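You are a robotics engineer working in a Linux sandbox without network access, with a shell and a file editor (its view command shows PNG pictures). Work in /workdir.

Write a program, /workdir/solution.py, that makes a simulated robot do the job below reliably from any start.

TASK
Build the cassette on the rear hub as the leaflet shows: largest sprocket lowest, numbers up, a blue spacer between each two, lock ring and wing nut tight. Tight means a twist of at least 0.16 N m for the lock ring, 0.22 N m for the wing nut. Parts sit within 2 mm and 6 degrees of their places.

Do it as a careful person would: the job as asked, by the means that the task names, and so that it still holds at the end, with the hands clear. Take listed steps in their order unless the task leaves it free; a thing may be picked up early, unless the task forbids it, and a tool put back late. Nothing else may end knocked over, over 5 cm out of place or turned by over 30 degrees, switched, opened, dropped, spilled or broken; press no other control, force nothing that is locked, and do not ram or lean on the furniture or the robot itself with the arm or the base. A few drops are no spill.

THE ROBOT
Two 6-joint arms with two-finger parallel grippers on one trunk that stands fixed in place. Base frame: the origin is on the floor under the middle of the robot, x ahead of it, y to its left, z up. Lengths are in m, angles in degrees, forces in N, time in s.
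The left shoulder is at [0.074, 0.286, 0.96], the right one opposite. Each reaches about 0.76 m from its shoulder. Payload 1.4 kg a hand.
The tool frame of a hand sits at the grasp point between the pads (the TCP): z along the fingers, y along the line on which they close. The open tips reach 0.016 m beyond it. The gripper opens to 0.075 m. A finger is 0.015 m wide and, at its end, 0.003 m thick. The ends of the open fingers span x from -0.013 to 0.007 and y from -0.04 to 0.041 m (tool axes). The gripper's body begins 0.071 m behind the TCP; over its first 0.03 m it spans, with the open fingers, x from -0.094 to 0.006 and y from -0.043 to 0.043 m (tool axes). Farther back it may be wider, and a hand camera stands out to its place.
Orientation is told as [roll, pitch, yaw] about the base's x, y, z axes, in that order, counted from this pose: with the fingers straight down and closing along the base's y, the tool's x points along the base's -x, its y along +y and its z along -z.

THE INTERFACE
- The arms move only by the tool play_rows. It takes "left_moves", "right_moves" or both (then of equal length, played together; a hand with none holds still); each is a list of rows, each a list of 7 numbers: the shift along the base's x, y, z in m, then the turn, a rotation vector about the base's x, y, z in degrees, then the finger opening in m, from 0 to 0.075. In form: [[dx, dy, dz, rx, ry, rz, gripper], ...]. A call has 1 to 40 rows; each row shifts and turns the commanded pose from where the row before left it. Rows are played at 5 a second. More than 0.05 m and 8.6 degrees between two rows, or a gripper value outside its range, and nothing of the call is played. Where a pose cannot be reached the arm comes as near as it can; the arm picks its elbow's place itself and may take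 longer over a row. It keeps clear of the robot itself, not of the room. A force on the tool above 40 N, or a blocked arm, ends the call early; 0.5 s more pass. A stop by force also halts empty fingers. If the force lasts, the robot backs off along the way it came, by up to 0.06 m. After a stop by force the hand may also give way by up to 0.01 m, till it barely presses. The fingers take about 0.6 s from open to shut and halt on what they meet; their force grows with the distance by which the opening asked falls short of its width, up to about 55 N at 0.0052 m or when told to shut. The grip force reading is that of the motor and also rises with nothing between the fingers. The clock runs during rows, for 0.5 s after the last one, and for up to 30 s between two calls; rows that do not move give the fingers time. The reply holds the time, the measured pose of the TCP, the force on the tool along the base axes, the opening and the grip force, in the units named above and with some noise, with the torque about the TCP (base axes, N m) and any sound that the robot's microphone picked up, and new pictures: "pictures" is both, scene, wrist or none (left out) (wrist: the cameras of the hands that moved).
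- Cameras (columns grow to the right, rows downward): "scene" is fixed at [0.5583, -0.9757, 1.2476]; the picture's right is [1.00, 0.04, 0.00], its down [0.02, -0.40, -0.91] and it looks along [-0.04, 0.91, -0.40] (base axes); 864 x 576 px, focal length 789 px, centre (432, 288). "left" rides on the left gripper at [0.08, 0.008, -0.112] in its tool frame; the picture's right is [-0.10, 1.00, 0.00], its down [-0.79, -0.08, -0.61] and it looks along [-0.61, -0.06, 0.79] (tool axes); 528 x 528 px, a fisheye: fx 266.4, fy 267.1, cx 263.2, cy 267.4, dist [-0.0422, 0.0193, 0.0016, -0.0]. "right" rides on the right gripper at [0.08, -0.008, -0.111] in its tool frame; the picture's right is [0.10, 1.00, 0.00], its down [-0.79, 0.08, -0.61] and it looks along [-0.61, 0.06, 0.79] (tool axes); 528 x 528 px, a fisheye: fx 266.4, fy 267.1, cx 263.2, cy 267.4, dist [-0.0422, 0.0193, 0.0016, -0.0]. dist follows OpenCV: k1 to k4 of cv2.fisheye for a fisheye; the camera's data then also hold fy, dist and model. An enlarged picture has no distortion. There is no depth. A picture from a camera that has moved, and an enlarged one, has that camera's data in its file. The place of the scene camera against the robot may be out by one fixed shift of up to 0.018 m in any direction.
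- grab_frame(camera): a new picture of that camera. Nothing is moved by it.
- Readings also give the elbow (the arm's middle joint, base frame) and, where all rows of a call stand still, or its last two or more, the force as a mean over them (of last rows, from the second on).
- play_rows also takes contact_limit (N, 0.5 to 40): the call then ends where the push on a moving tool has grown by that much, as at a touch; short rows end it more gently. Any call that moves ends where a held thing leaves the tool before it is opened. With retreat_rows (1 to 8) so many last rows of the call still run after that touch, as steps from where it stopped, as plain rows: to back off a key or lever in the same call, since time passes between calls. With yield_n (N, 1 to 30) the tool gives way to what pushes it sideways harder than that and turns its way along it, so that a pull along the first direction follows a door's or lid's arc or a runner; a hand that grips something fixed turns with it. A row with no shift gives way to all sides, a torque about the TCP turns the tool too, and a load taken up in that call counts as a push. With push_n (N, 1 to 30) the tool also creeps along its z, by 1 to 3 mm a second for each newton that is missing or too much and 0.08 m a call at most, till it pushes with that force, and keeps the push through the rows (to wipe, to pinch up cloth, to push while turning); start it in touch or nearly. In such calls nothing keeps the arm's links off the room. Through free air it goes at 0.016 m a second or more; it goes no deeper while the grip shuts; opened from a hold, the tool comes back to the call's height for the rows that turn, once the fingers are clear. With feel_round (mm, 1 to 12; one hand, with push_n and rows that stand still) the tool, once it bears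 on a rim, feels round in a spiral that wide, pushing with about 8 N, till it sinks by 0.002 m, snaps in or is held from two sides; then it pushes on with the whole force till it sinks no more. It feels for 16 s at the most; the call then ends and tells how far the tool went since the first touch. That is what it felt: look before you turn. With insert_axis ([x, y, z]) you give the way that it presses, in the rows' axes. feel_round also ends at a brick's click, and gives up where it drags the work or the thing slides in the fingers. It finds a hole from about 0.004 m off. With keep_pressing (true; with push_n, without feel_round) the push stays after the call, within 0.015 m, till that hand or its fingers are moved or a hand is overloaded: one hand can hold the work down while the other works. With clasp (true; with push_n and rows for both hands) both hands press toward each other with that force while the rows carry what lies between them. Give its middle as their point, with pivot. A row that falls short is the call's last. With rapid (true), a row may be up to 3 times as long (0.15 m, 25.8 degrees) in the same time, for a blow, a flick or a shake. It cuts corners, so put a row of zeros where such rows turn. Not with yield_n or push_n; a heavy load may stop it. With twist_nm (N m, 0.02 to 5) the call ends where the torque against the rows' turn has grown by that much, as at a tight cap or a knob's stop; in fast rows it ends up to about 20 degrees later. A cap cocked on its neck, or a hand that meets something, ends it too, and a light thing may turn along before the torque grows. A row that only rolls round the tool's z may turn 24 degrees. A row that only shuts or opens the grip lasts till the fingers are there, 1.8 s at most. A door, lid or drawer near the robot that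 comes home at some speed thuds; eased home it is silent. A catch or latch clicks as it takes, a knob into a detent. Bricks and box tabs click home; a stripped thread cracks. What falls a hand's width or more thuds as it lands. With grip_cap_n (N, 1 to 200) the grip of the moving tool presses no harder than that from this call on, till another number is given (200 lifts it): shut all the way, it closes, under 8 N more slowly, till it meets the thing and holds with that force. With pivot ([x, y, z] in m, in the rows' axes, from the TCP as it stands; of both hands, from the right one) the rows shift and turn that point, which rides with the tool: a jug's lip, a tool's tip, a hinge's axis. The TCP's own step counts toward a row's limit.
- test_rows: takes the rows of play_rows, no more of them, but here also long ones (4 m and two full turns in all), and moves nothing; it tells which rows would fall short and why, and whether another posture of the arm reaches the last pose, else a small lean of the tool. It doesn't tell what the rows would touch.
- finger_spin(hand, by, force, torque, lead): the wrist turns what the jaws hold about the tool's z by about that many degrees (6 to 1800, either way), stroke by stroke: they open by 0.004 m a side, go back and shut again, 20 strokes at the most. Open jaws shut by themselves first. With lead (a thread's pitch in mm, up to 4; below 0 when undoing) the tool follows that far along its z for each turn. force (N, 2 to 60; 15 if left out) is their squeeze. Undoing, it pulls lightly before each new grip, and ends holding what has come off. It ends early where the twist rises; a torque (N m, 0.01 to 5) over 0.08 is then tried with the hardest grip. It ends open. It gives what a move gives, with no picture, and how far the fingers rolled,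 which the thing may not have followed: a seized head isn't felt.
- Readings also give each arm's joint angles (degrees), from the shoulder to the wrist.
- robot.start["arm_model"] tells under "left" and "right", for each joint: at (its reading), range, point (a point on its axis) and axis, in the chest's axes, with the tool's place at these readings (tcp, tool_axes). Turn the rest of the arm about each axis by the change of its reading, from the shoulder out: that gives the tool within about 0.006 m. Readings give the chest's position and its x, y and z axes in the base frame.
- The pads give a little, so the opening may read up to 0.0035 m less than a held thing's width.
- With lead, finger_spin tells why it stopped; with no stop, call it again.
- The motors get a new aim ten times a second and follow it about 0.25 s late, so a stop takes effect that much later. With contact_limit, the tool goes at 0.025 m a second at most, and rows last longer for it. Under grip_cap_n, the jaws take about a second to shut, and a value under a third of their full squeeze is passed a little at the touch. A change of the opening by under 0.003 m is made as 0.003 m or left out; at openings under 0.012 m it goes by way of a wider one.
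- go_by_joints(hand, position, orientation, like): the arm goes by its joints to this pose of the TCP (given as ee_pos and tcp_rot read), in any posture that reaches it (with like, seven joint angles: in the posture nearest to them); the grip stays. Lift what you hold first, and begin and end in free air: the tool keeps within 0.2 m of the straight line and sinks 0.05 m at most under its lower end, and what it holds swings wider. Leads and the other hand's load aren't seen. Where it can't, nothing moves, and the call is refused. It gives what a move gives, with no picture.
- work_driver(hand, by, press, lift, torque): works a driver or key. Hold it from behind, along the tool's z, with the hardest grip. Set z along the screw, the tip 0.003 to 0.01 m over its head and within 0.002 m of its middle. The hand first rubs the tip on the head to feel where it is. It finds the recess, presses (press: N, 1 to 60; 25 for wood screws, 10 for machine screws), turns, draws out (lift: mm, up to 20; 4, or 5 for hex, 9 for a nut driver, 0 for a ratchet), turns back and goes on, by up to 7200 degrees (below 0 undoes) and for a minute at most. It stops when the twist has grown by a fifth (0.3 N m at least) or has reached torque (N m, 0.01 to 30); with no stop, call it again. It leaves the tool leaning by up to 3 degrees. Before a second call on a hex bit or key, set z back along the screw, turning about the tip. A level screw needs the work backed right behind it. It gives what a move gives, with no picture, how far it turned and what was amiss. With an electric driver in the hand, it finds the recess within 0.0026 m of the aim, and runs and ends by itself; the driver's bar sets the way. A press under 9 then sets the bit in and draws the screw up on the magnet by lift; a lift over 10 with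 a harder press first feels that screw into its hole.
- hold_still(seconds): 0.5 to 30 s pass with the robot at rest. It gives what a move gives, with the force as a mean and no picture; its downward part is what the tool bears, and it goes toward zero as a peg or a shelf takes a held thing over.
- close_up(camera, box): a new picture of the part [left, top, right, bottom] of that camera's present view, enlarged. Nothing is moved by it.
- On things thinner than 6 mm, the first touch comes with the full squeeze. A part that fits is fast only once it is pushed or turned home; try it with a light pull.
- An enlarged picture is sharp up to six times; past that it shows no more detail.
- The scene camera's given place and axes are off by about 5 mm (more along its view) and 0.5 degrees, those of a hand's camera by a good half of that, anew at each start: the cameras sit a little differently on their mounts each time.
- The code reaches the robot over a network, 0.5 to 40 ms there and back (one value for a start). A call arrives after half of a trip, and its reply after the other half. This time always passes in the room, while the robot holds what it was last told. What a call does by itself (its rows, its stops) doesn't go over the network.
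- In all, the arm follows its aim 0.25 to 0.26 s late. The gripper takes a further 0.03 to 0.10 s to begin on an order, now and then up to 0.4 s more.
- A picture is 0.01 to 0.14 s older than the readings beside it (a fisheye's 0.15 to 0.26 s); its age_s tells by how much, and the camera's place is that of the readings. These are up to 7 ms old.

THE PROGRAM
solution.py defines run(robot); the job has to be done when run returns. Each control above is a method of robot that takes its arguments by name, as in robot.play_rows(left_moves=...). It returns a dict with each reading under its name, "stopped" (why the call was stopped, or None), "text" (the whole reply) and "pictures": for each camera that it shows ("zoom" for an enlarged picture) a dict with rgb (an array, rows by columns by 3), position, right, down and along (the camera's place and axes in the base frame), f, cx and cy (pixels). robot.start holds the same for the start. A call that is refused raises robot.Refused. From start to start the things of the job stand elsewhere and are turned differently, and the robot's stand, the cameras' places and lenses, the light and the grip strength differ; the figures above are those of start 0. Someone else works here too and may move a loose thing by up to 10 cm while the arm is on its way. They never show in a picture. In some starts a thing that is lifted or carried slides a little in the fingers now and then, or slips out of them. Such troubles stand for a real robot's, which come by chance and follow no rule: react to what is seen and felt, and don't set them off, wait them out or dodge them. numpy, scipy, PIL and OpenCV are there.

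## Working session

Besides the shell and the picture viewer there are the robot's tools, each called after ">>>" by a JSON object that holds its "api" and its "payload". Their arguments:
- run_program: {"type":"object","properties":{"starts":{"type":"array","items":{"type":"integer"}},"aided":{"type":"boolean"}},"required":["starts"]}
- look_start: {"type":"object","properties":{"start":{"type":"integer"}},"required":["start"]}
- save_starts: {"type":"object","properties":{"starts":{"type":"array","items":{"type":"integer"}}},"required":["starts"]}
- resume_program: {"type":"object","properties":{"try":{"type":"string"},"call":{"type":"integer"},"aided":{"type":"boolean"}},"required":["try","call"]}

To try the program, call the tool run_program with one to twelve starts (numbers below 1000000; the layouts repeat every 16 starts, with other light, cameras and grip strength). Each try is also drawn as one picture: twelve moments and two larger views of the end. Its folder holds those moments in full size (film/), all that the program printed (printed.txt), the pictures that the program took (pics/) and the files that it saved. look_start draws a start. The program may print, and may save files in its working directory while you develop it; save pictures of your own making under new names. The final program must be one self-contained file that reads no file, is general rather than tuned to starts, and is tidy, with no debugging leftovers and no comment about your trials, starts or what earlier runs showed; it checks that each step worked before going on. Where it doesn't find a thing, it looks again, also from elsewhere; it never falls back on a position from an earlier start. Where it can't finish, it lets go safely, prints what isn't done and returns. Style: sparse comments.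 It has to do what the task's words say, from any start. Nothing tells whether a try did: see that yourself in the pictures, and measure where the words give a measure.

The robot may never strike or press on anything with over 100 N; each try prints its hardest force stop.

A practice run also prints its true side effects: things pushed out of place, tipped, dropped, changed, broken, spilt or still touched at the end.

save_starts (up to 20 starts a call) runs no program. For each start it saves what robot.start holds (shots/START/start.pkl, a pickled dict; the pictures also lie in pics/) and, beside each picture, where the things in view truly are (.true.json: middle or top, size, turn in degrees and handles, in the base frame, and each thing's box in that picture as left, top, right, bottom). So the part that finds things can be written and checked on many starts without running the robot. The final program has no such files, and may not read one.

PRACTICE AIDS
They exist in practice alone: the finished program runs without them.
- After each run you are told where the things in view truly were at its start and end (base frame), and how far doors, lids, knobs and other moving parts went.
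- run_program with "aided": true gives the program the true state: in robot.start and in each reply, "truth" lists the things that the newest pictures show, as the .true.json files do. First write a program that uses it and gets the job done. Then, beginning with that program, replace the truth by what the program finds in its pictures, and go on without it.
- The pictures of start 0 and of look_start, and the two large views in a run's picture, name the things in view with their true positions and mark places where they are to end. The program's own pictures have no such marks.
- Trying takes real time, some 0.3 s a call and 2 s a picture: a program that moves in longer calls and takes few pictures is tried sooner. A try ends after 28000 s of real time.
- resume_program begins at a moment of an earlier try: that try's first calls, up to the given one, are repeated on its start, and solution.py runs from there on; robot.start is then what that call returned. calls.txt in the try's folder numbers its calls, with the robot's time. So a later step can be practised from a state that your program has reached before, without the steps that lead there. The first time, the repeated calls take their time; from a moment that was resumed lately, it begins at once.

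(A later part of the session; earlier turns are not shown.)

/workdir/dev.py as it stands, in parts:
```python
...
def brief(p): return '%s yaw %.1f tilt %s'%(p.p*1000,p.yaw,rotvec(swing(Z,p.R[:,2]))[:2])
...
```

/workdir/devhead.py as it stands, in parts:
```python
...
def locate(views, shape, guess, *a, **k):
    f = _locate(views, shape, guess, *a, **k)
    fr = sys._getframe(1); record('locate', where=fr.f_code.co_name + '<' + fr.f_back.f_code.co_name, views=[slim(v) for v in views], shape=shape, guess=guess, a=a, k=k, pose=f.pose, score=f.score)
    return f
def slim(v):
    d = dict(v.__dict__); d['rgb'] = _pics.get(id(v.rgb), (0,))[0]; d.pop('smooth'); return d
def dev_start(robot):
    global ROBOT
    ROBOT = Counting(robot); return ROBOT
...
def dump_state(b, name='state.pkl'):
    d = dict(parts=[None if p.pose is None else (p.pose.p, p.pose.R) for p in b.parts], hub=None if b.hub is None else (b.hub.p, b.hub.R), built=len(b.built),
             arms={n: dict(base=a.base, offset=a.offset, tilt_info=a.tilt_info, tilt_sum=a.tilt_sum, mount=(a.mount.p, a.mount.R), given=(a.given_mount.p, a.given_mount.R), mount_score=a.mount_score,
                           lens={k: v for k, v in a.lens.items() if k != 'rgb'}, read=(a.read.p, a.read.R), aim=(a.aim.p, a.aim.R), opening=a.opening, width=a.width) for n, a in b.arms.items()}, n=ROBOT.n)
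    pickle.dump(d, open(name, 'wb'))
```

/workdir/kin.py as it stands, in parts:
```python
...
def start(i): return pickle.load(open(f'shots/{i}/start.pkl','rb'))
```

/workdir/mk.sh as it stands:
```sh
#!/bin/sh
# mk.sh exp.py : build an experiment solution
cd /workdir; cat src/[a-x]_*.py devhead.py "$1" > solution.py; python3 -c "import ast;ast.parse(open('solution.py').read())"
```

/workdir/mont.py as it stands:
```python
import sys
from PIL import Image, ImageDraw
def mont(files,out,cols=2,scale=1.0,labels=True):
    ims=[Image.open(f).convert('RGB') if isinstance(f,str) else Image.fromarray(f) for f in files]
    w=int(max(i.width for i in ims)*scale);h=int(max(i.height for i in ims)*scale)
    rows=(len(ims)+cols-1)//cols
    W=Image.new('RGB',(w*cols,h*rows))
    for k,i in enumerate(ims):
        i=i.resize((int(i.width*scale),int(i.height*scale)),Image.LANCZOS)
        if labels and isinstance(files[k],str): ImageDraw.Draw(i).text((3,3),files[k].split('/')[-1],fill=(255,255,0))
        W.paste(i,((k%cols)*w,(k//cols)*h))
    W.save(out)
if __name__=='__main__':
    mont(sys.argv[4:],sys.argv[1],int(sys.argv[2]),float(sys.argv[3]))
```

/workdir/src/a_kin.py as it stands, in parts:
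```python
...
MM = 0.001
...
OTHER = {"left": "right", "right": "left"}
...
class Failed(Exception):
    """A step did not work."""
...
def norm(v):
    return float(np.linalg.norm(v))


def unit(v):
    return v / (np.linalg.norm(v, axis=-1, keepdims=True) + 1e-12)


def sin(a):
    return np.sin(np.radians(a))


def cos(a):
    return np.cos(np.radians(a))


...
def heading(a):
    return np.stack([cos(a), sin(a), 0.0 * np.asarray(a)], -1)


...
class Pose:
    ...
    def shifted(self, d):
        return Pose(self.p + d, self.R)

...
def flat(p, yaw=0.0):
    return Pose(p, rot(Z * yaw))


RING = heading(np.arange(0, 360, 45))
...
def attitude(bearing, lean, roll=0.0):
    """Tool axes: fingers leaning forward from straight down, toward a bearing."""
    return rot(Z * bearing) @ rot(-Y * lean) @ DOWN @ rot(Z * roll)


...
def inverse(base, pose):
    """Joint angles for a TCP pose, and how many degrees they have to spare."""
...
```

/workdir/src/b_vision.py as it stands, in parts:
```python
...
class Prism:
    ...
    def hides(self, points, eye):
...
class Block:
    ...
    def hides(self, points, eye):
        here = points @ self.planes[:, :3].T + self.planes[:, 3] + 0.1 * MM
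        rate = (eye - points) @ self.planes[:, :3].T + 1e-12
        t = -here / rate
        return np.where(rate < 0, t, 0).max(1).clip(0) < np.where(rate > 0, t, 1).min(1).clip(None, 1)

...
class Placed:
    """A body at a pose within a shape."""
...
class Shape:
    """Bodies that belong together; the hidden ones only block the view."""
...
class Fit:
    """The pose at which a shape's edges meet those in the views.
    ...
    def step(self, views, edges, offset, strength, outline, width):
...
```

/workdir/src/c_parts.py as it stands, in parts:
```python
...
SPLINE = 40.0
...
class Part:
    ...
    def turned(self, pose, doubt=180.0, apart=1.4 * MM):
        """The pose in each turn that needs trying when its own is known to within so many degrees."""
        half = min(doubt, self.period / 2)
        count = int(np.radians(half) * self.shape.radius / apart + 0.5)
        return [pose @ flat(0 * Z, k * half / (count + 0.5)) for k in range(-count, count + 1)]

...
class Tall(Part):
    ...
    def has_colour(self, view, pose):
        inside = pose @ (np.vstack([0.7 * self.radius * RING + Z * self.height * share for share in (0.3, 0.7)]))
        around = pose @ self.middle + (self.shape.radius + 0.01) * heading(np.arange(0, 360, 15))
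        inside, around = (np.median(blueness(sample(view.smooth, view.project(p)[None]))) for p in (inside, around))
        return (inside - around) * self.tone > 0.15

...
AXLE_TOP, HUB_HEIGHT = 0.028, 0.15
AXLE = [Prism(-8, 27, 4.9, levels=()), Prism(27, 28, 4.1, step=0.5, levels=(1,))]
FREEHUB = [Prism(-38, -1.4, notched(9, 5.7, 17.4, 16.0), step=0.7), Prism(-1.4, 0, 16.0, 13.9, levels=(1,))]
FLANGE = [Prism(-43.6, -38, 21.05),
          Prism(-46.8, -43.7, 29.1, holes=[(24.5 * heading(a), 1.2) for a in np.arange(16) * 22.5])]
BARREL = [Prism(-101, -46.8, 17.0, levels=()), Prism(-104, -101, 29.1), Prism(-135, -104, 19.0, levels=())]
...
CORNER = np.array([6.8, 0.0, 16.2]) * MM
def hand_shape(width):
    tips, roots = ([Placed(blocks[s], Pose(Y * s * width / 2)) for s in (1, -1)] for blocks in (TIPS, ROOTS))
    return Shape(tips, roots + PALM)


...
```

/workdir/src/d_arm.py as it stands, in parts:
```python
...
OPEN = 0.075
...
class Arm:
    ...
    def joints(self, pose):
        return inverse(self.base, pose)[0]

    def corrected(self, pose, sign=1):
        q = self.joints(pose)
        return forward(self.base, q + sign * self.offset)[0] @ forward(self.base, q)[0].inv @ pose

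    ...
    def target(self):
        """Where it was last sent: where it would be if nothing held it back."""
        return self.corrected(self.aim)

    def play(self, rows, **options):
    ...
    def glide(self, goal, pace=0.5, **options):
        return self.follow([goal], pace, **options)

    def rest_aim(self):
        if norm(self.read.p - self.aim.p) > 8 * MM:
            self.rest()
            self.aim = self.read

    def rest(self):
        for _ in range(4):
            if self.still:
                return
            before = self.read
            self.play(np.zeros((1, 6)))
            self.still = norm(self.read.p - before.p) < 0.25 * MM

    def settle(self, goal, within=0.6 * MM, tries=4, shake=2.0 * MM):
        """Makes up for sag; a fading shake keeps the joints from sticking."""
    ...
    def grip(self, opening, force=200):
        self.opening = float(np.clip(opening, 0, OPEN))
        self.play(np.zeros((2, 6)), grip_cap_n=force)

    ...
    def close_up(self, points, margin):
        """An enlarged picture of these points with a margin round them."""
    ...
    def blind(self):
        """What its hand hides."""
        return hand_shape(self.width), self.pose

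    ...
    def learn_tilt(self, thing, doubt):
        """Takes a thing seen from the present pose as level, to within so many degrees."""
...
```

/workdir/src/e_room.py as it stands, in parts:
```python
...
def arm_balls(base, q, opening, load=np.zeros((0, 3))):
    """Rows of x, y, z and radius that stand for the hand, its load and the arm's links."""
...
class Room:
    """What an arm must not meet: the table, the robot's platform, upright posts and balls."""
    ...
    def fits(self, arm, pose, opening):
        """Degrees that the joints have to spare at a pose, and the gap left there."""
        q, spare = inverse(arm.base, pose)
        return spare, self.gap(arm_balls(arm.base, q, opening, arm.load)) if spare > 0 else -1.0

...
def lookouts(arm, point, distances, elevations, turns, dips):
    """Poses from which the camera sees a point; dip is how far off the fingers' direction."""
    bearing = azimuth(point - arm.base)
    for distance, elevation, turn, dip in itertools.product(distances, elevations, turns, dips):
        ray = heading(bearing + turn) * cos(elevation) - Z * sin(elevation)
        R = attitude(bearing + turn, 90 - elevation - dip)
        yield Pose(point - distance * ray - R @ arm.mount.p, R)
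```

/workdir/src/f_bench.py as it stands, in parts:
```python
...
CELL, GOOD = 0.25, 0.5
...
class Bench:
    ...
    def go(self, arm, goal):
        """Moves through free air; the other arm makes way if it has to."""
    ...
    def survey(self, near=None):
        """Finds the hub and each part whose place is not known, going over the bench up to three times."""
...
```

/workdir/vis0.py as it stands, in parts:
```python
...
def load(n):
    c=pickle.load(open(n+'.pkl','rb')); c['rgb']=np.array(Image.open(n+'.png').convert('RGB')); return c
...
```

```bash
cd /workdir && sed -i 's/(inside - around) \* self.tone > 0.15/(inside - around) * self.tone > 0.2/' src/c_parts.py && cat > src/g_hold.py <<'E'


# ---------------------------------------------------------------- ways to hold a part

TIP_WIDTH = 11.8 * MM


class Hold:
    """tool: the tool's pose in the part's frame. width: of what lies between the pads."""

    def __init__(self, tool, width, force, clear=7 * MM):
        self.tool, self.width, self.force, self.opening = tool, width, force, min(OPEN, width + 2 * clear)
        self.low = (tool @ CORNER)[2]


def leaning(turn, lean, at, depth):
    """A tool pose with a level closing line, whose pads pass through a point and reach so deep under it."""
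    slope = max(sin(lean) / cos(lean), 1e-3)
    back = depth * slope
    front = min(depth / slope, TIP_WIDTH / cos(lean) - back)
    R = attitude(turn, lean)
    return Pose(at - heading(turn) * (front - back) / 2 - depth * Z - R @ CORNER, R)


def rim_holds(part, lean):
    """Across the part, from above."""
    turns, width, height, depth = range(0, 360, 10), 2 * part.radius, 0.0, 2 * MM
    if isinstance(part, Sprocket):
        turns, width = range(10, 360, 20), width * cos(10)
    elif part.name == "lock ring":
        height = 4.5 * MM
    elif part.name == "sleeve":
        height, depth = 18 * MM, 4 * MM
    elif part.name == "wing nut":
        turns, height = (0, 180), 4 * MM
    return [Hold(leaning(turn, lean, height * Z, depth), width, 25) for turn in turns]


def strain(arm, pose):
    q, spare = inverse(arm.base, pose)
    return max(0, 18 - spare) * 2 + 0.15 * abs(q[4]) + 0.04 * abs(q[5]) if spare > 5 else np.inf


def easiest(arm, room, choices):
    """Of (poses, opening, label), the clear one that strains the arm least: (strain, label)."""
    rated = [(max(strain(arm, pose) for pose in choice[0]), choice) for choice in choices]
    for cost, (poses, opening, label) in sorted(rated, key=lambda r: r[0]):
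        if cost < np.inf and all(room.fits(arm, pose, opening)[1] > 2 * MM for pose in poses):
            return cost, label
    return np.inf, None
E
cat > src/h_job.py <<'E'


# ---------------------------------------------------------------- fetching a part

ABOVE = 0.045


def fuse(sightings):
    """The mean of (position, direction of view, weight); a camera tells distance least well."""
    infos = [weight * (np.eye(3) - 0.97 * np.outer(ray, ray)) for _, ray, weight in sightings]
    return np.linalg.solve(sum(infos), sum(info @ p for info, (p, _, _) in zip(infos, sightings)))


class Carrier(Bench):
    """One arm carries a part while the other one's camera watches the hub.

    The arms disagree by millimetres, so each has its own pose of the hub, for watching and for working.
    """

    def __init__(self, robot):
        super().__init__(robot)
        self.arm = self.eye = self.part = self.hold = self.held = self.yaw = None
        self.posts, self.watched, self.sites = {}, {}, {}

    def plan(self, part):
        best = (np.inf,)
        for lean, arm in itertools.product(range(0, 61, 4), self.arms.values()):
            if lean < best[0]:
                room = self.room(arm, part, alone=True)
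                tools = [(part.pose @ hold.tool, hold) for hold in rim_holds(part, lean)]
                cost, hold = easiest(arm, room, [([t, t.shifted(ABOVE * Z)], h.opening, h) for t, h in tools])
                if hold:
                    more, yaw = self.plan_turn(arm, part, hold)
                    best = min(best, (lean + max(cost, more), arm, hold, yaw), key=lambda b: b[0])
        if best[0] == np.inf:
            raise Failed(f"no arm can bring the {part.name} to the hub")
        self.part, (_, self.arm, self.hold, self.yaw) = part, best
        self.eye = self.arms[OTHER[self.arm.name]]

    def tools_at_hub(self, part, hold, yaw):
        return [self.hub @ flat(z * Z, yaw) @ hold.tool for z in (ABOVE, max(part.seat, 0) + 6 * MM)]

    def plan_turn(self, arm, part, hold):
        turns = np.arange(0, 360, SPLINE if isinstance(part, Sprocket) else 10)
        choices = [(self.tools_at_hub(part, hold, yaw), hold.opening, yaw) for yaw in turns]
        return easiest(arm, Room(self.table, [], []), choices)

    def look_at_part(self, radius, doubt):
        arm, part = self.arm, self.part
        view = arm.close_up(part.pose @ part.hull, radius + 3 * MM)
        slack = (2, 2, 2 if part.period else 0.01)
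        fit = locate([view], part.shape, part.turned(part.pose, doubt), radius, slack, [arm.blind()])
        if fit.score < GOOD:
            part.pose = None
            raise Failed(f"the {part.name} is not where it was")
        part.pose = fit.pose

    def pick(self):
        arm, part, hold = self.arm, self.part, self.hold
        arm.grip(hold.opening)
        self.go(arm, (part.pose @ hold.tool).shifted(ABOVE * Z))
        self.look_at_part(0.02, 4)
        if part.height < 5 * MM:
            part.pose = arm.learn_tilt(part.pose, 0.04 / part.radius)
        arm.settle((part.pose @ hold.tool).shifted(0.012 * Z), 1.5 * MM)
        self.look_at_part(0.005, 0)
        arm.settle(part.pose @ hold.tool)
        self.held = arm.pose.inv @ part.pose
        arm.grip(0, hold.force)
        if abs(arm.width - hold.width) > 5 * MM:
            raise Failed(f"the fingers missed the {part.name}")
        arm.glide(arm.target.shifted(ABOVE * Z))
        part.pose, arm.load = None, self.held @ part.hull
        self.check_held()

    def check_held(self):
        arm, part = self.arm, self.part
        view = arm.close_up(arm.pose @ self.held @ part.hull, 6 * MM)
        slack = (4, 4, 2 if part.period else 0.01)
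        fit = locate([view], part.shape, [arm.pose @ self.held], 4 * MM, slack, [arm.blind()])
        log('held', '%.2f' % fit.score, brief(self.held.inv @ arm.pose.inv @ fit.pose), 'w %.1f' % (arm.width * 1000))
        if fit.score > GOOD:
            self.held = arm.pose.inv @ fit.pose

    def stack(self):
        """The hub with what is on it."""
        bodies = [Placed(body, self.hub.inv @ part.pose) for part in self.built[-4:] for body in part.shape.bodies]
        return Shape([*AXLE, *FREEHUB, *bodies, *(FLANGE if len(self.built) < 4 else [])], BARREL)

    def watch(self):
        """Brings the other camera to where it sees the hub's top past the carrying hand, and finds the hub."""
        arm, eye = self.arm, self.eye
        tools = self.tools_at_hub(self.part, self.hold, self.yaw)
        room, hand = self.room(eye, alone=True), hand_shape(self.hold.width)
        room.balls = np.vstack([arm_balls(arm.base, arm.joints(tool), OPEN, arm.load) for tool in tools])
        rings = self.hub @ np.vstack([0.016 * RING + z * Z for z in (0, 0.01, 0.03)])
        choices = lookouts(eye, self.hub.p, (0.21, 0.24, 0.28, 0.33), (40, 33, 47), (0, 20, -20, 40, -40), (25, 12))
        for pose in itertools.chain(self.posts.get(eye.name, ()), choices):
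            spare, gap = room.fits(eye, pose, OPEN)
            camera = (pose @ eye.mount).p
            if spare > 6 and gap > 0.015 and all(hand.hides(t.inv @ rings, t.inv @ camera).mean() < 0.3 for t in tools):
                break
        else:
            raise Failed("there is no place to watch from")
        self.posts[eye.name] = [pose]
        if eye.opening < OPEN:
            eye.grip(OPEN)
        if norm(eye.target.p - pose.p) > 5 * MM or norm(step(eye.target, pose)[3:]) > 5:
            self.go(eye, pose)
        radius, guess = (0.008, self.watched[eye.name]) if eye.name in self.watched else (0.022, self.hub)
        view = eye.close_up(guess @ np.array([[0, 0, AXLE_TOP], [0, 0, -0.045]]), 0.018 + radius)
        fit = locate([view], self.stack(), [guess], radius, (2, 2, 2), [eye.blind(), arm.blind()])
        log('hub', eye.name, '%.2f' % fit.score, brief(fit.pose))
        if fit.score < 0.4:
            raise Failed("the hub is not where it was")
        self.watched[eye.name] = fit.pose

    def tool_for(self, pose):
        """The tool's pose that brings the held part to a pose in the hub's frame."""
        return self.sites.get(self.arm.name, self.hub) @ pose @ self.held.inv

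    def sight(self, radius):
        """The held part's pose in the hub's frame, from both cameras."""
        arm, eye, part = self.arm, self.eye, self.part
        arm.rest()
        hub, stack = self.watched[eye.name], self.stack()
        guess = hub @ self.sites.get(arm.name, self.hub).inv @ arm.pose @ self.held
        fingers = [Placed(body, self.held.inv) for body in hand_shape(arm.width).solids]
        slack = (4, 4, 3 if part.period else 0.01)
        view = eye.close_up(guess @ part.hull, radius + 3 * MM)
        fit = locate([view], Shape(part.shape.bodies, fingers), part.turned(guess, 300 * radius), radius, slack,
                     [eye.blind(), (stack, hub)])
        if fit.score < 0.4:
            raise Failed(f"the {part.name} is not in the fingers")
        found = hub.inv @ fit.pose
        sightings = [(found.p, unit(hub.R.T @ (fit.pose.p - view.pose.p)), 1.0)]
        log('  eye', '%.2f' % fit.score, brief(found))
        guess = arm.pose @ self.held
        hub = guess @ found.inv
        view = arm.close_up(np.vstack([guess.p + 0.02 * RING, hub @ (0.017 * RING - 0.02 * Z), hub @ (AXLE_TOP * Z)]), 4 * MM)
        own = Fit([view], part.shape, guess, [2 * MM] * 3 + list(slack), [arm.blind(), (stack, hub)])
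        hub = own.pose @ found.inv
        under = Fit([view], stack, hub, [2 * MM] * 3 + [1, 1, 1], [arm.blind(), (part.shape, own.pose)])
        record('locate', where='own', views=[slim(view)], shape=part.shape, guess=guess, a=(), k=dict(others=[arm.blind(), (stack, hub)]), pose=own.pose, score=own.score)
        record('locate', where='under', views=[slim(view)], shape=stack, guess=hub, a=(), k=dict(others=[arm.blind(), (part.shape, own.pose)]), pose=under.pose, score=under.score)
        log('  own', '%.2f %.2f' % (own.score, under.score), brief(under.pose.inv @ own.pose), 'held', (self.held.inv @ arm.pose.inv @ own.pose).p * 1000)
        if own.score > GOOD:
            self.held = arm.pose.inv @ own.pose
            if under.score > GOOD:
                sightings.append((under.pose.inv @ own.pose.p, unit(hub.R.T @ (guess.p - view.pose.p)), 1.0))
        found = Pose(fuse(sightings), found.R)
        self.sites[arm.name] = arm.pose @ self.held @ found.inv
        log('  both', brief(found), arm.force)
        return found

    def bring(self):
        self.watch()
        first = self.arm.name not in self.sites
        self.go(self.arm, self.tool_for(flat(ABOVE * Z, self.yaw)))
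        self.sight(0.022 if first else 0.01)

    def line_up(self, goal, within):
        for _ in range(4):
            self.arm.settle(self.tool_for(goal), within)
            miss = step(self.sight(3 * MM), goal)
            if norm(miss[:2]) < 1.3 * within and abs(miss[2]) < 2 * within and norm(miss[3:]) < 2500 * within:
                return
E
python3 - <<'E'
s=open('/workdir/src/e_room.py').read()
print(s.count('len(self.balls)'))
E
cat >> dev.py <<'E'
def log(*a): print(*a)
def record(*a,**k): pass
def offline(run,cls=None,name='state.pkl'):
    d=pickle.load(open(run+'/'+name,'rb')); cls=cls or Carrier
    class R: pass
    st=pickle.load(open('/workdir/shots/0/start.pkl','rb')); r=R(); r.start=st; b=cls(r)
    for p,x in zip(b.parts,d['parts']): p.pose=None if x is None else Pose(*x)
    b.hub=Pose(*d['hub'])
    for n,a in b.arms.items():
        e=d['arms'][n]; a.base=e['base']; a.offset=e['offset']; a.mount=Pose(*e['mount']); a.read=Pose(*e['read']); a.aim=Pose(*e['aim'])
    return b
E
cat > /tmp/f.py <<'E'
from dev import *
for s in (0,1,2,3,4,6,7,8,9,12,13,15):
    b=offline(f'runs/017_start{s}'); o=[]; t=time.time()
    for p in b.parts:
        if p.radius<.036 and p.pose.tilt<10:
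            try:
                b.plan(p); h=b.hold; lean=np.degrees(np.arccos(-h.tool.R[2,2])); q=b.arm.joints(p.pose@h.tool); q2=b.arm.joints(b.tools_at_hub(p,h,b.yaw)[1])
                o.append('%s:%s%d'%(p.name[:2],b.arm.name[0].upper(),round(lean)))
            except Failed: o.append(p.name[:2]+':--')
        p.pose=None
    print(s,' '.join(o),'%.1fs'%(time.time()-t))
E
python3 - < /tmp/f.py
```

```text
1
0 sp:L40 sp:L40 sp:R40 sp:R40 sp:R40 16:R40 sp:R40 14:R44 sp:R40 12:R40 lo:R40 wa:L40 2.2s
1 sp:L36 sp:R44 sp:L40 sp:R44 sp:L36 16:R48 sp:R44 14:L40 sp:R44 12:R48 lo:L40 wa:L36 wi:R44 2.3s
2 sp:L20 sp:L20 sp:L28 sp:L20 sp:L20 16:L44 sp:L36 14:L20 sp:L24 12:L48 lo:L20 sl:L24 wa:L20 wi:L36 1.9s
3 sp:L20 sp:L44 sp:L36 sp:L20 sp:L24 16:R52 sp:L40 14:L24 sp:L52 12:R52 lo:L24 sl:L24 wa:L20 wi:R44 2.2s
4 sp:L24 sp:L32 sp:L8 sp:L8 sp:L0 16:L44 sp:L8 14:L8 sp:L36 12:R48 lo:L12 sl:L24 wa:L8 wi:-- 1.5s
6 sp:L36 sp:L36 sp:L40 sp:L36 sp:L56 16:R60 sp:L44 14:L36 sp:L52 12:R60 lo:L36 sl:L36 wa:L36 wi:R60 2.7s
7 sp:L20 sp:L36 sp:L0 sp:L32 sp:L24 16:R40 sp:L0 14:L0 sp:L0 12:R40 lo:L0 sl:L20 wa:L0 1.3s
8 sp:L8 sp:L36 sp:L24 sp:L36 sp:L8 16:L44 sp:L8 14:L8 sp:L24 12:R48 lo:L12 sl:L24 wa:L8 1.5s
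9 sp:L20 sp:L20 sp:L28 sp:L40 sp:L40 16:R48 sp:R44 14:L24 sp:R44 12:R44 lo:L28 wa:L20 wi:R40 2.0s
12 sp:L36 sp:L36 sp:R44 sp:R44 sp:L44 16:R48 sp:R44 14:L40 sp:R44 12:R44 lo:L40 wa:L36 wi:R44 2.3s
13 sp:L32 sp:L32 sp:L36 sp:R40 sp:R40 16:R44 sp:R40 14:L32 sp:R40 12:R40 lo:L36 sl:R40 wa:L32 wi:R36 2.3s
15 sp:L16 sp:L24 sp:L16 sp:L32 sp:L16 16:L52 sp:L36 14:L16 sp:L28 12:L48 lo:L16 sl:L20 wa:L16 wi:-- 1.7s
```

```bash
cd /workdir && python3 - <<'E'
s=open('src/d_arm.py').read()
s=s.replace('''    def rest_aim(self):''','''    def creep(self, goal, pace, shake):
        """Goes there by so much a row, circling a little so that neither the joints nor the work stick."""
        before, self.aim = self.aim, self.corrected(goal, -1)
        whole = step(before, self.aim)
        count = max(4, int(max(norm(whole[:3]), 0.6 * MM * norm(whole[3:])) / pace) + 1)
        circle = np.pad(shake * heading(110 * np.arange(count - 1)), ((1, 1), (0, 3)))
        return self.play(whole / count + np.diff(circle, axis=0))

    def rest_aim(self):''')
open('src/d_arm.py','w').write(s)
E
cat > src/i_fit.py <<'E'


# ---------------------------------------------------------------- putting a part on the hub

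class Fitter(Carrier):
    def slide(self, goal, pace=1.0 * MM, shake=0.8 * MM):
        self.arm.creep(self.tool_for(goal), pace, shake)

    def at(self, height):
        return flat(height * Z, self.yaw)

    def thread_on(self, mouth):
        """Sets the part straight over what begins at this height; tells whether it went on."""
        self.line_up(self.at(mouth + 4 * MM), 0.45 * MM)
        site = self.sites[self.arm.name]
        self.slide(self.at(mouth - 6 * MM))
        return self.sight(6 * MM).p[2] < mouth - 3 * MM

    def hook_on(self, low):
        """Hooks the bore's low side over the freehub and draws it in; tells whether it went on."""
        def tipped(offset, height, tilt):
            return self.at(height).shifted(offset * low).turned(tilt * np.cross(Z, low))

        self.line_up(tipped(1.8 * MM, 4.5 * MM, 5), 0.5 * MM)
        self.slide(tipped(1.8 * MM, -1.5 * MM, 5), shake=0)
        self.sight(3 * MM)
        self.slide(tipped(-2 * MM, -3.5 * MM, 5), pace=0.5 * MM)
        self.sight(4 * MM)
        self.slide(tipped(-1 * MM, -7 * MM, 0), pace=0.5 * MM)
        return self.sight(6 * MM).p[2] < -3 * MM

    def let_go(self):
        arm = self.arm
        arm.grip(self.hold.opening)
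        arm.load = np.zeros((0, 3))
        arm.glide(arm.target.shifted(Z * (self.tool_for(self.at(ABOVE)).p[2] - arm.target.p[2])), 0.4)

    def seated(self):
        eye, part = self.eye, self.part
        hub = self.watched[eye.name]
        guess = hub @ self.at(part.seat)
        view = eye.close_up(guess @ part.hull, 8 * MM)
        hand = hand_shape(self.arm.width), hub @ self.sites[self.arm.name].inv @ self.arm.pose
        fit = locate([view], part.shape, [guess], 4 * MM, (2, 2, 3 if part.period else 0.01),
                     [eye.blind(), (self.stack(), hub), hand])
        found = hub.inv @ fit.pose
        log('seated?', '%.2f' % fit.score, brief(found), 'seat', part.seat * 1000)
        return fit.score > 0.4 and abs(found.p[2] - part.seat) < 1.8 * MM and found.tilt < 4
E
cat > exp/e7.py <<'E'
def run(robot):
    robot=dev_start(robot); b=Fitter(robot); t=time.process_time()
    try:
        b.survey(); dump_state(b)
        P=b.parts; seq=[P[2],P[11],P[4],P[13]]; z=-38*MM
        for p in seq:
            p.seat=z; z+=p.height
            b.plan(p); log('=====',p.name,b.arm.name,'lean %.0f'%np.degrees(np.arccos(-b.hold.tool.R[2,2])),'yaw',b.yaw)
            b.pick(); b.bring()
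            for k in range(3):
                if isinstance(p,Sprocket):
                    f=(b.at(0)@b.hold.tool).R[:,1]; ok=b.hook_on(unit(np.cross(f,Z)))
                else: ok=b.thread_on(0)
                log('went on',ok)
                if ok: break
            b.slide(b.at(p.seat+3.5*MM),2*MM); b.sight(4*MM)
            b.let_go(); log('seated',b.seated()); p.pose=b.hub@b.at(p.seat); b.built.append(p)
    except Exception: log(traceback.format_exc())
    log('cpu',time.process_time()-t)
E
./mk.sh exp/e7.py
```

```text
(no output)
```

>>> {"api": "run_program", "payload": {"starts": [7,0,2], "aided": true}}

```text
start 7: the program ran to its end; ended at 165 s after 173 calls; force stops 0; side effects: cs spacer is still touched; picture: runs/018_start7/film.png
truly, at the start (base frame, m): rear hub middle [0.39, 0.15, 0.829], turned -90.0 degrees; spoke guard middle [0.429, 0.489, 0.762], turned -99.0 degrees; thirty-two tooth sprocket middle [0.406, 0.331, 0.762], turned -99.0 degrees; spacer middle [0.424, -0.062, 0.764], turned -92.0 degrees; twenty-eight tooth sprocket middle [0.272, 0.517, 0.762], turned -99.0 degrees; spacer middle [0.421, -0.142, 0.764], turned -92.0 degrees; twenty-four tooth sprocket middle [0.241, 0.355, 0.762], turned -99.0 degrees; spacer middle [0.327, 0.026, 0.764], turned -92.0 degrees; twenty-one tooth sprocket middle [0.509, 0.009, 0.762], turned -92.0 degrees; spacer middle [0.349, -0.045, 0.764], turned -92.0 degrees; eighteen tooth sprocket middle [0.506, -0.221, 0.762], turned -92.0 degrees; spacer middle [0.355, -0.115, 0.764], turned -92.0 degrees; sixteen tooth sprocket middle [0.512, -0.109, 0.762], turned -92.0 degrees; spacer middle [0.34, -0.184, 0.764], turned -92.0 degrees; fourteen tooth sprocket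 middle [0.403, 0.022, 0.762], turned -92.0 degrees; spacer middle [0.278, -0.027, 0.764], turned -92.0 degrees
truly, at the end (base frame, m): rear hub middle [0.39, 0.15, 0.829], turned -90.0 degrees; spoke guard middle [0.429, 0.489, 0.762], turned -99.0 degrees; thirty-two tooth sprocket middle [0.406, 0.331, 0.762], turned -99.0 degrees; spacer middle [0.424, -0.062, 0.764], turned -92.0 degrees; twenty-eight tooth sprocket middle [0.272, 0.517, 0.762], turned -99.0 degrees; spacer middle [0.421, -0.142, 0.764], turned -92.0 degrees; twenty-four tooth sprocket middle [0.241, 0.355, 0.762], turned -99.0 degrees; spacer middle [0.327, 0.026, 0.764], turned -92.0 degrees; twenty-one tooth sprocket middle [0.509, 0.009, 0.762], turned -92.0 degrees; spacer middle [0.349, -0.045, 0.764], turned -92.0 degrees; eighteen tooth sprocket middle [0.506, -0.221, 0.762], turned -92.0 degrees; spacer middle [0.393, 0.153, 0.886], turned 84.0 degrees; sixteen tooth sprocket middle [0.512, -0.109, 0.762], turned -92.0 degrees; spacer middle [0.34, -0.184, 0.764], turned -92.0 degrees; fourteen tooth sprocket middle [0.403, 0.022, 0.762], turned -92.0 degrees; spacer middle [0.278, -0.027, 0.764], turned -92.0 degrees

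start 0: the program ran to its end; ended at 65 s after 99 calls; force stops 0; side effects: none; picture: runs/018_start0/film.png
truly, at the start (base frame, m): rear hub middle [0.544, 0.0, 0.829], turned -90.0 degrees; spoke guard middle [0.65, 0.346, 0.762], turned -88.0 degrees; thirty-two tooth sprocket middle [0.655, 0.186, 0.762], turned -88.0 degrees; spacer middle [0.535, -0.211, 0.764], turned -90.0 degrees; twenty-eight tooth sprocket middle [0.49, 0.346, 0.762], turned -88.0 degrees; spacer middle [0.535, -0.291, 0.764], turned -90.0 degrees; twenty-four tooth sprocket middle [0.489, 0.181, 0.762], turned -88.0 degrees; spacer middle [0.435, -0.126, 0.764], turned -90.0 degrees; twenty-one tooth sprocket middle [0.618, -0.137, 0.762], turned -90.0 degrees; spacer middle [0.46, -0.196, 0.764], turned -90.0 degrees; eighteen tooth sprocket middle [0.622, -0.367, 0.762], turned -90.0 degrees; spacer middle [0.468, -0.266, 0.764], turned -90.0 degrees; sixteen tooth sprocket middle [0.625, -0.255, 0.762], turned -90.0 degrees; spacer middle [0.455, -0.336, 0.764], turned -90.0 degrees; fourteen tooth sprocket middle [0.512, -0.127, 0.762], turned -90.0 degrees; spacer middle [0.388, -0.181, 0.764], turned -90.0 degrees
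truly, at the end (base frame, m): rear hub middle [0.544, 0.0, 0.829], turned -90.0 degrees; spoke guard middle [0.65, 0.346, 0.762], turned -88.0 degrees; thirty-two tooth sprocket middle [0.655, 0.186, 0.762], turned -88.0 degrees; spacer middle [0.535, -0.211, 0.764], turned -90.0 degrees; twenty-eight tooth sprocket middle [0.49, 0.346, 0.762], turned -88.0 degrees; spacer middle [0.535, -0.291, 0.764], turned -90.0 degrees; twenty-four tooth sprocket middle [0.489, 0.181, 0.762], turned -88.0 degrees; spacer middle [0.435, -0.126, 0.764], turned -90.0 degrees; twenty-one tooth sprocket middle [0.618, -0.137, 0.762], turned -90.0 degrees; spacer middle [0.46, -0.196, 0.764], turned -90.0 degrees; eighteen tooth sprocket middle [0.622, -0.367, 0.762], turned -90.0 degrees; spacer middle [0.468, -0.266, 0.764], turned -90.0 degrees; sixteen tooth sprocket middle [0.625, -0.255, 0.762], turned -90.0 degrees; spacer middle [0.455, -0.336, 0.764], turned -90.0 degrees; fourteen tooth sprocket middle [0.512, -0.127, 0.762], turned -90.0 degrees; spacer middle [0.388, -0.181, 0.764], turned -90.0 degrees

start 2: the program ran to its end; ended at 63 s after 88 calls; force stops 0; side effects: cs spacer is still touched; picture: runs/018_start2/film.png
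truly, at the start (base frame, m): rear hub middle [0.49, 0.2, 0.829], turned -90.0 degrees; spoke guard middle [0.584, 0.533, 0.762], turned -89.0 degrees; thirty-two tooth sprocket middle [0.587, 0.373, 0.762], turned -89.0 degrees; spacer middle [0.485, -0.011, 0.764], turned -90.0 degrees; twenty-eight tooth sprocket middle [0.425, 0.536, 0.762], turned -89.0 degrees; spacer middle [0.485, -0.091, 0.764], turned -90.0 degrees; twenty-four tooth sprocket middle [0.421, 0.37, 0.762], turned -89.0 degrees; spacer middle [0.385, 0.074, 0.764], turned -90.0 degrees; twenty-one tooth sprocket middle [0.568, 0.063, 0.762], turned -90.0 degrees; spacer middle [0.41, 0.004, 0.764], turned -90.0 degrees; eighteen tooth sprocket middle [0.572, -0.167, 0.762], turned -90.0 degrees; spacer middle [0.418, -0.066, 0.764], turned -90.0 degrees; sixteen tooth sprocket middle [0.575, -0.055, 0.762], turned -90.0 degrees; spacer middle [0.405, -0.136, 0.764], turned -90.0 degrees; fourteen tooth sprocket middle [0.462, 0.073, 0.762], turned -90.0 degrees; spacer middle [0.338, 0.019, 0.764], turned -90.0 degrees
truly, at the end (base frame, m): rear hub middle [0.49, 0.2, 0.829], turned -90.0 degrees; spoke guard middle [0.584, 0.533, 0.762], turned -89.0 degrees; thirty-two tooth sprocket middle [0.587, 0.373, 0.762], turned -89.0 degrees; spacer middle [0.485, -0.011, 0.764], turned -90.0 degrees; twenty-eight tooth sprocket middle [0.425, 0.536, 0.762], turned -89.0 degrees; spacer middle [0.485, -0.091, 0.764], turned -90.0 degrees; twenty-four tooth sprocket middle [0.421, 0.37, 0.762], turned -89.0 degrees; spacer middle [0.384, 0.075, 0.807], turned -90.0 degrees; twenty-one tooth sprocket middle [0.568, 0.063, 0.762], turned -90.0 degrees; spacer middle [0.41, 0.004, 0.764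], turned -90.0 degrees; eighteen tooth sprocket middle [0.572, -0.167, 0.762], turned -90.0 degrees; spacer middle [0.418, -0.066, 0.764], turned -90.0 degrees; sixteen tooth sprocket middle [0.575, -0.055, 0.762], turned -90.0 degrees; spacer middle [0.405, -0.136, 0.764], turned -90.0 degrees; fourteen tooth sprocket middle [0.462, 0.073, 0.762], turned -90.0 degrees; spacer middle [0.338, 0.019, 0.764], turned -90.0 degrees
```

```bash
cd /workdir && for s in 7 0 2; do echo == $s; grep -v -E '^\s+(\^|File|[a-z.]+\()' runs/018_start$s/log.txt | cut -c1-170 | head -48; done
```

```text
== 7
[p57 49.3s] ===== spacer left lean 0 yaw 260
[p60 73.4s] held 0.68 [ 0.47 -0.17  0.66] yaw -0.0 tilt [1.3  0.24] w 40.3
[p61 83.3s] hub right 0.83 [393.94 150.79 891.86] yaw -90.8 tilt [1.23 0.12]
[p62 91.1s]   eye 0.87 [ 2.8  -3.15 45.26] yaw -99.6 tilt [ 1.09 -0.23]
[p63 91.1s]   own 0.58 0.23 [ 2.67 -3.94 44.06] yaw -99.6 tilt [ 1.85 -0.55] held [0.21 0.04 0.99]
[p63 91.1s]   both [ 2.8  -3.15 45.26] yaw -99.6 tilt [ 1.09 -0.23] [-0.4  1.2 -1.2]
[p64 101.7s]   eye 0.74 [ 0.86 -0.77  2.31] yaw -100.1 tilt [-0.05  0.08]
[p65 101.7s]   own 0.57 0.16 [ 0.89 -0.74  2.61] yaw -99.8 tilt [0.5  0.01] held [-0.02 -0.1   0.3 ]
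[p65 101.7s]   both [ 0.86 -0.77  2.31] yaw -100.1 tilt [-0.05  0.08] [ 1.1 -0.5 -0.1]
[p66 111.2s]   eye 0.73 [ 0.61 -0.76  6.29] yaw -100.0 tilt [-0.31 -0.25]
[p67 111.2s]   own 0.60 0.17 [ 0.49 -0.47  6.65] yaw -100.2 tilt [-0.21 -0.41] held [-0.02  0.02  0.04]
[p67 111.2s]   both [ 0.61 -0.76  6.29] yaw -100.0 tilt [-0.31 -0.25] [-0.3  0.   0. ]
[p68 118.5s]   eye 0.78 [0.51 0.6  3.8 ] yaw -100.0 tilt [ 0.07 -0.29]
[p69 118.5s]   own 0.62 0.17 [0.73 0.53 4.32] yaw -99.8 tilt [0.83 0.29] held [-0.04 -0.07  0.12]
[p69 118.5s]   both [0.51 0.6  3.8 ] yaw -100.0 tilt [ 0.07 -0.29] [0.1 0.  0.3]
[p70 127.9s]   eye 0.76 [-0.43 -0.12  2.31] yaw -100.0 tilt [ 0.  -0.1]
[p71 127.9s]   own 0.53 0.15 [-0.51  0.26  2.57] yaw -100.0 tilt [0.33 0.22] held [ 0.05  0.04 -0.21]
[p71 127.9s]   both [-0.43 -0.12  2.31] yaw -100.0 tilt [ 0.  -0.1] [ 0.3  0.  -0.1]
[p72 131.5s]   eye 0.75 [-0.61  0.11  1.94] yaw -100.0 tilt [-0.83 -0.98]
[p73 131.5s]   own 0.54 0.16 [-0.63  0.4   2.49] yaw -100.0 tilt [-0.66 -0.91] held [-0.03 -0.    0.27]
[p73 131.5s]   both [-0.61  0.11  1.94] yaw -100.0 tilt [-0.83 -0.98] [ 2.4 -1.2  4.8]
[p73 131.5s] went on False
[p74 139.6s]   eye 0.76 [0.41 0.44 3.38] yaw -99.8 tilt [ 0.11 -0.38]
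[p75 139.6s]   own 0.58 0.18 [0.22 0.73 3.74] yaw -99.8 tilt [ 0.41 -0.69] held [0.01 0.01 0.06]
[p75 139.6s]   both [0.41 0.44 3.38] yaw -99.8 tilt [ 0.11 -0.38] [-0.1 -0.4 -0.2]
[p76 149.0s]   eye 0.73 [ 0.3  -0.09  4.12] yaw -100.1 tilt [ 0.1  -0.03]
[p77 149.0s]   own 0.59 0.15 [ 0.9  -0.74  3.15] yaw -100.7 tilt [0.39 0.12] held [-0.01  0.    0.01]
[p77 149.0s]   both [ 0.3  -0.09  4.12] yaw -100.1 tilt [ 0.1  -0.03] [ 0.  -0.4 -0.1]
[p78 152.4s]   eye 0.76 [0.58 0.83 2.18] yaw -100.2 tilt [ 0.41 -0.12]
[p79 152.4s]   own 0.56 0.14 [0.54 0.86 2.12] yaw -100.2 tilt [ 0.25 -0.27] held [ 0.01 -0.03 -0.05]
[p79 152.4s]   both [0.58 0.83 2.18] yaw -100.2 tilt [ 0.41 -0.12] [ 1.8 -2.2  4.9]
[p79 152.4s] went on False
[p80 156.2s]   eye 0.73 [-0.04 -0.05  4.24] yaw -100.3 tilt [ 0.06 -0.12]
[p81 156.2s]   own 0.58 0.18 [ 0.39 -0.86  3.4 ] yaw -100.1 tilt [0.8  0.21] held [-0.04  0.01  0.12]
[p81 156.2s]   both [-0.04 -0.05  4.24] yaw -100.3 tilt [ 0.06 -0.12] [ 0.2 -0.4  0.1]
[p82 160.5s]   eye 0.75 [0.17 0.79 2.32] yaw -100.4 tilt [ 0.42 -0.15]
[p83 160.5s]   own 0.54 0.16 [0.15 0.82 2.11] yaw -100.2 tilt [ 0.33 -0.23] held [ 0.02 -0.04 -0.08]
[p83 160.5s]   both [0.17 0.79 2.32] yaw -100.4 tilt [ 0.42 -0.15] [ 0.6 -0.9  4.8]
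[p83 160.5s] went on False
[p84 165.0s] Traceback (most recent call last):
                                       ~~~~~~~^^^^^^
    raise Failed(f"the {part.name} is not in the fingers")
<run_path>.Failed: the spacer is not in the fingers

[p84 165.0s] cpu 20.289620163
== 0
[p66 57.7s] ===== spacer left lean 40 yaw 110
[p67 64.8s] Traceback (most recent call last):
    ~~~~~~^^
    self.look_at_part(0.02, 4)
    ~~~~~~~~~~~~~~~~~^^^^^^^^^
    raise Failed(f"the {part.name} is not where it was")
<run_path>.Failed: the spacer is not where it was

[p67 64.8s] cpu 22.917248686
== 2
[p49 39.5s] ===== spacer left lean 20 yaw 110
[p52 62.5s] held 0.69 [ 1.19 -1.13 -0.22] yaw 0.0 tilt [-0.16 -0.62] w 40.3
[p52 62.5s] Traceback (most recent call last):
              ~~~~~~~^^
    ~~~~~~~~~~^^
    raise Failed("there is no place to watch from")
<run_path>.Failed: there is no place to watch from

[p52 62.5s] cpu 16.258060226
```

```bash
cd /workdir && S=520 python3 show.py runs/018_start7 p61 p70:73 | cut -c1-120
```

```text
26 p61 watch<bring r29 0.83 [393.94 150.79 891.86] yaw -90.8 tilt [1.23 0.12]
39 p70 sight<line_up r20 0.76 [393.83 151.17 894.18] yaw 169.2 tilt [1.13 0.12]
40 p71 own r20 0.53 [389.87 147.07 890.72] yaw 169.1 tilt [-0.14  0.21]
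41 p71 under r29 0.15 [389.58 146.55 888.15] yaw -90.9 tilt [-0.36  0.54]
42 p72 sight<thread_on r20 0.75 [394.06 151.35 893.81] yaw 169.2 tilt [0.27 0.97]
43 p73 own r20 0.54 [390.08 146.91 890.2 ] yaw 169.1 tilt [-1.14  1.03]
44 p73 under r29 0.16 [389.65 146.28 887.72] yaw -90.9 tilt [-0.23  0.36]
```

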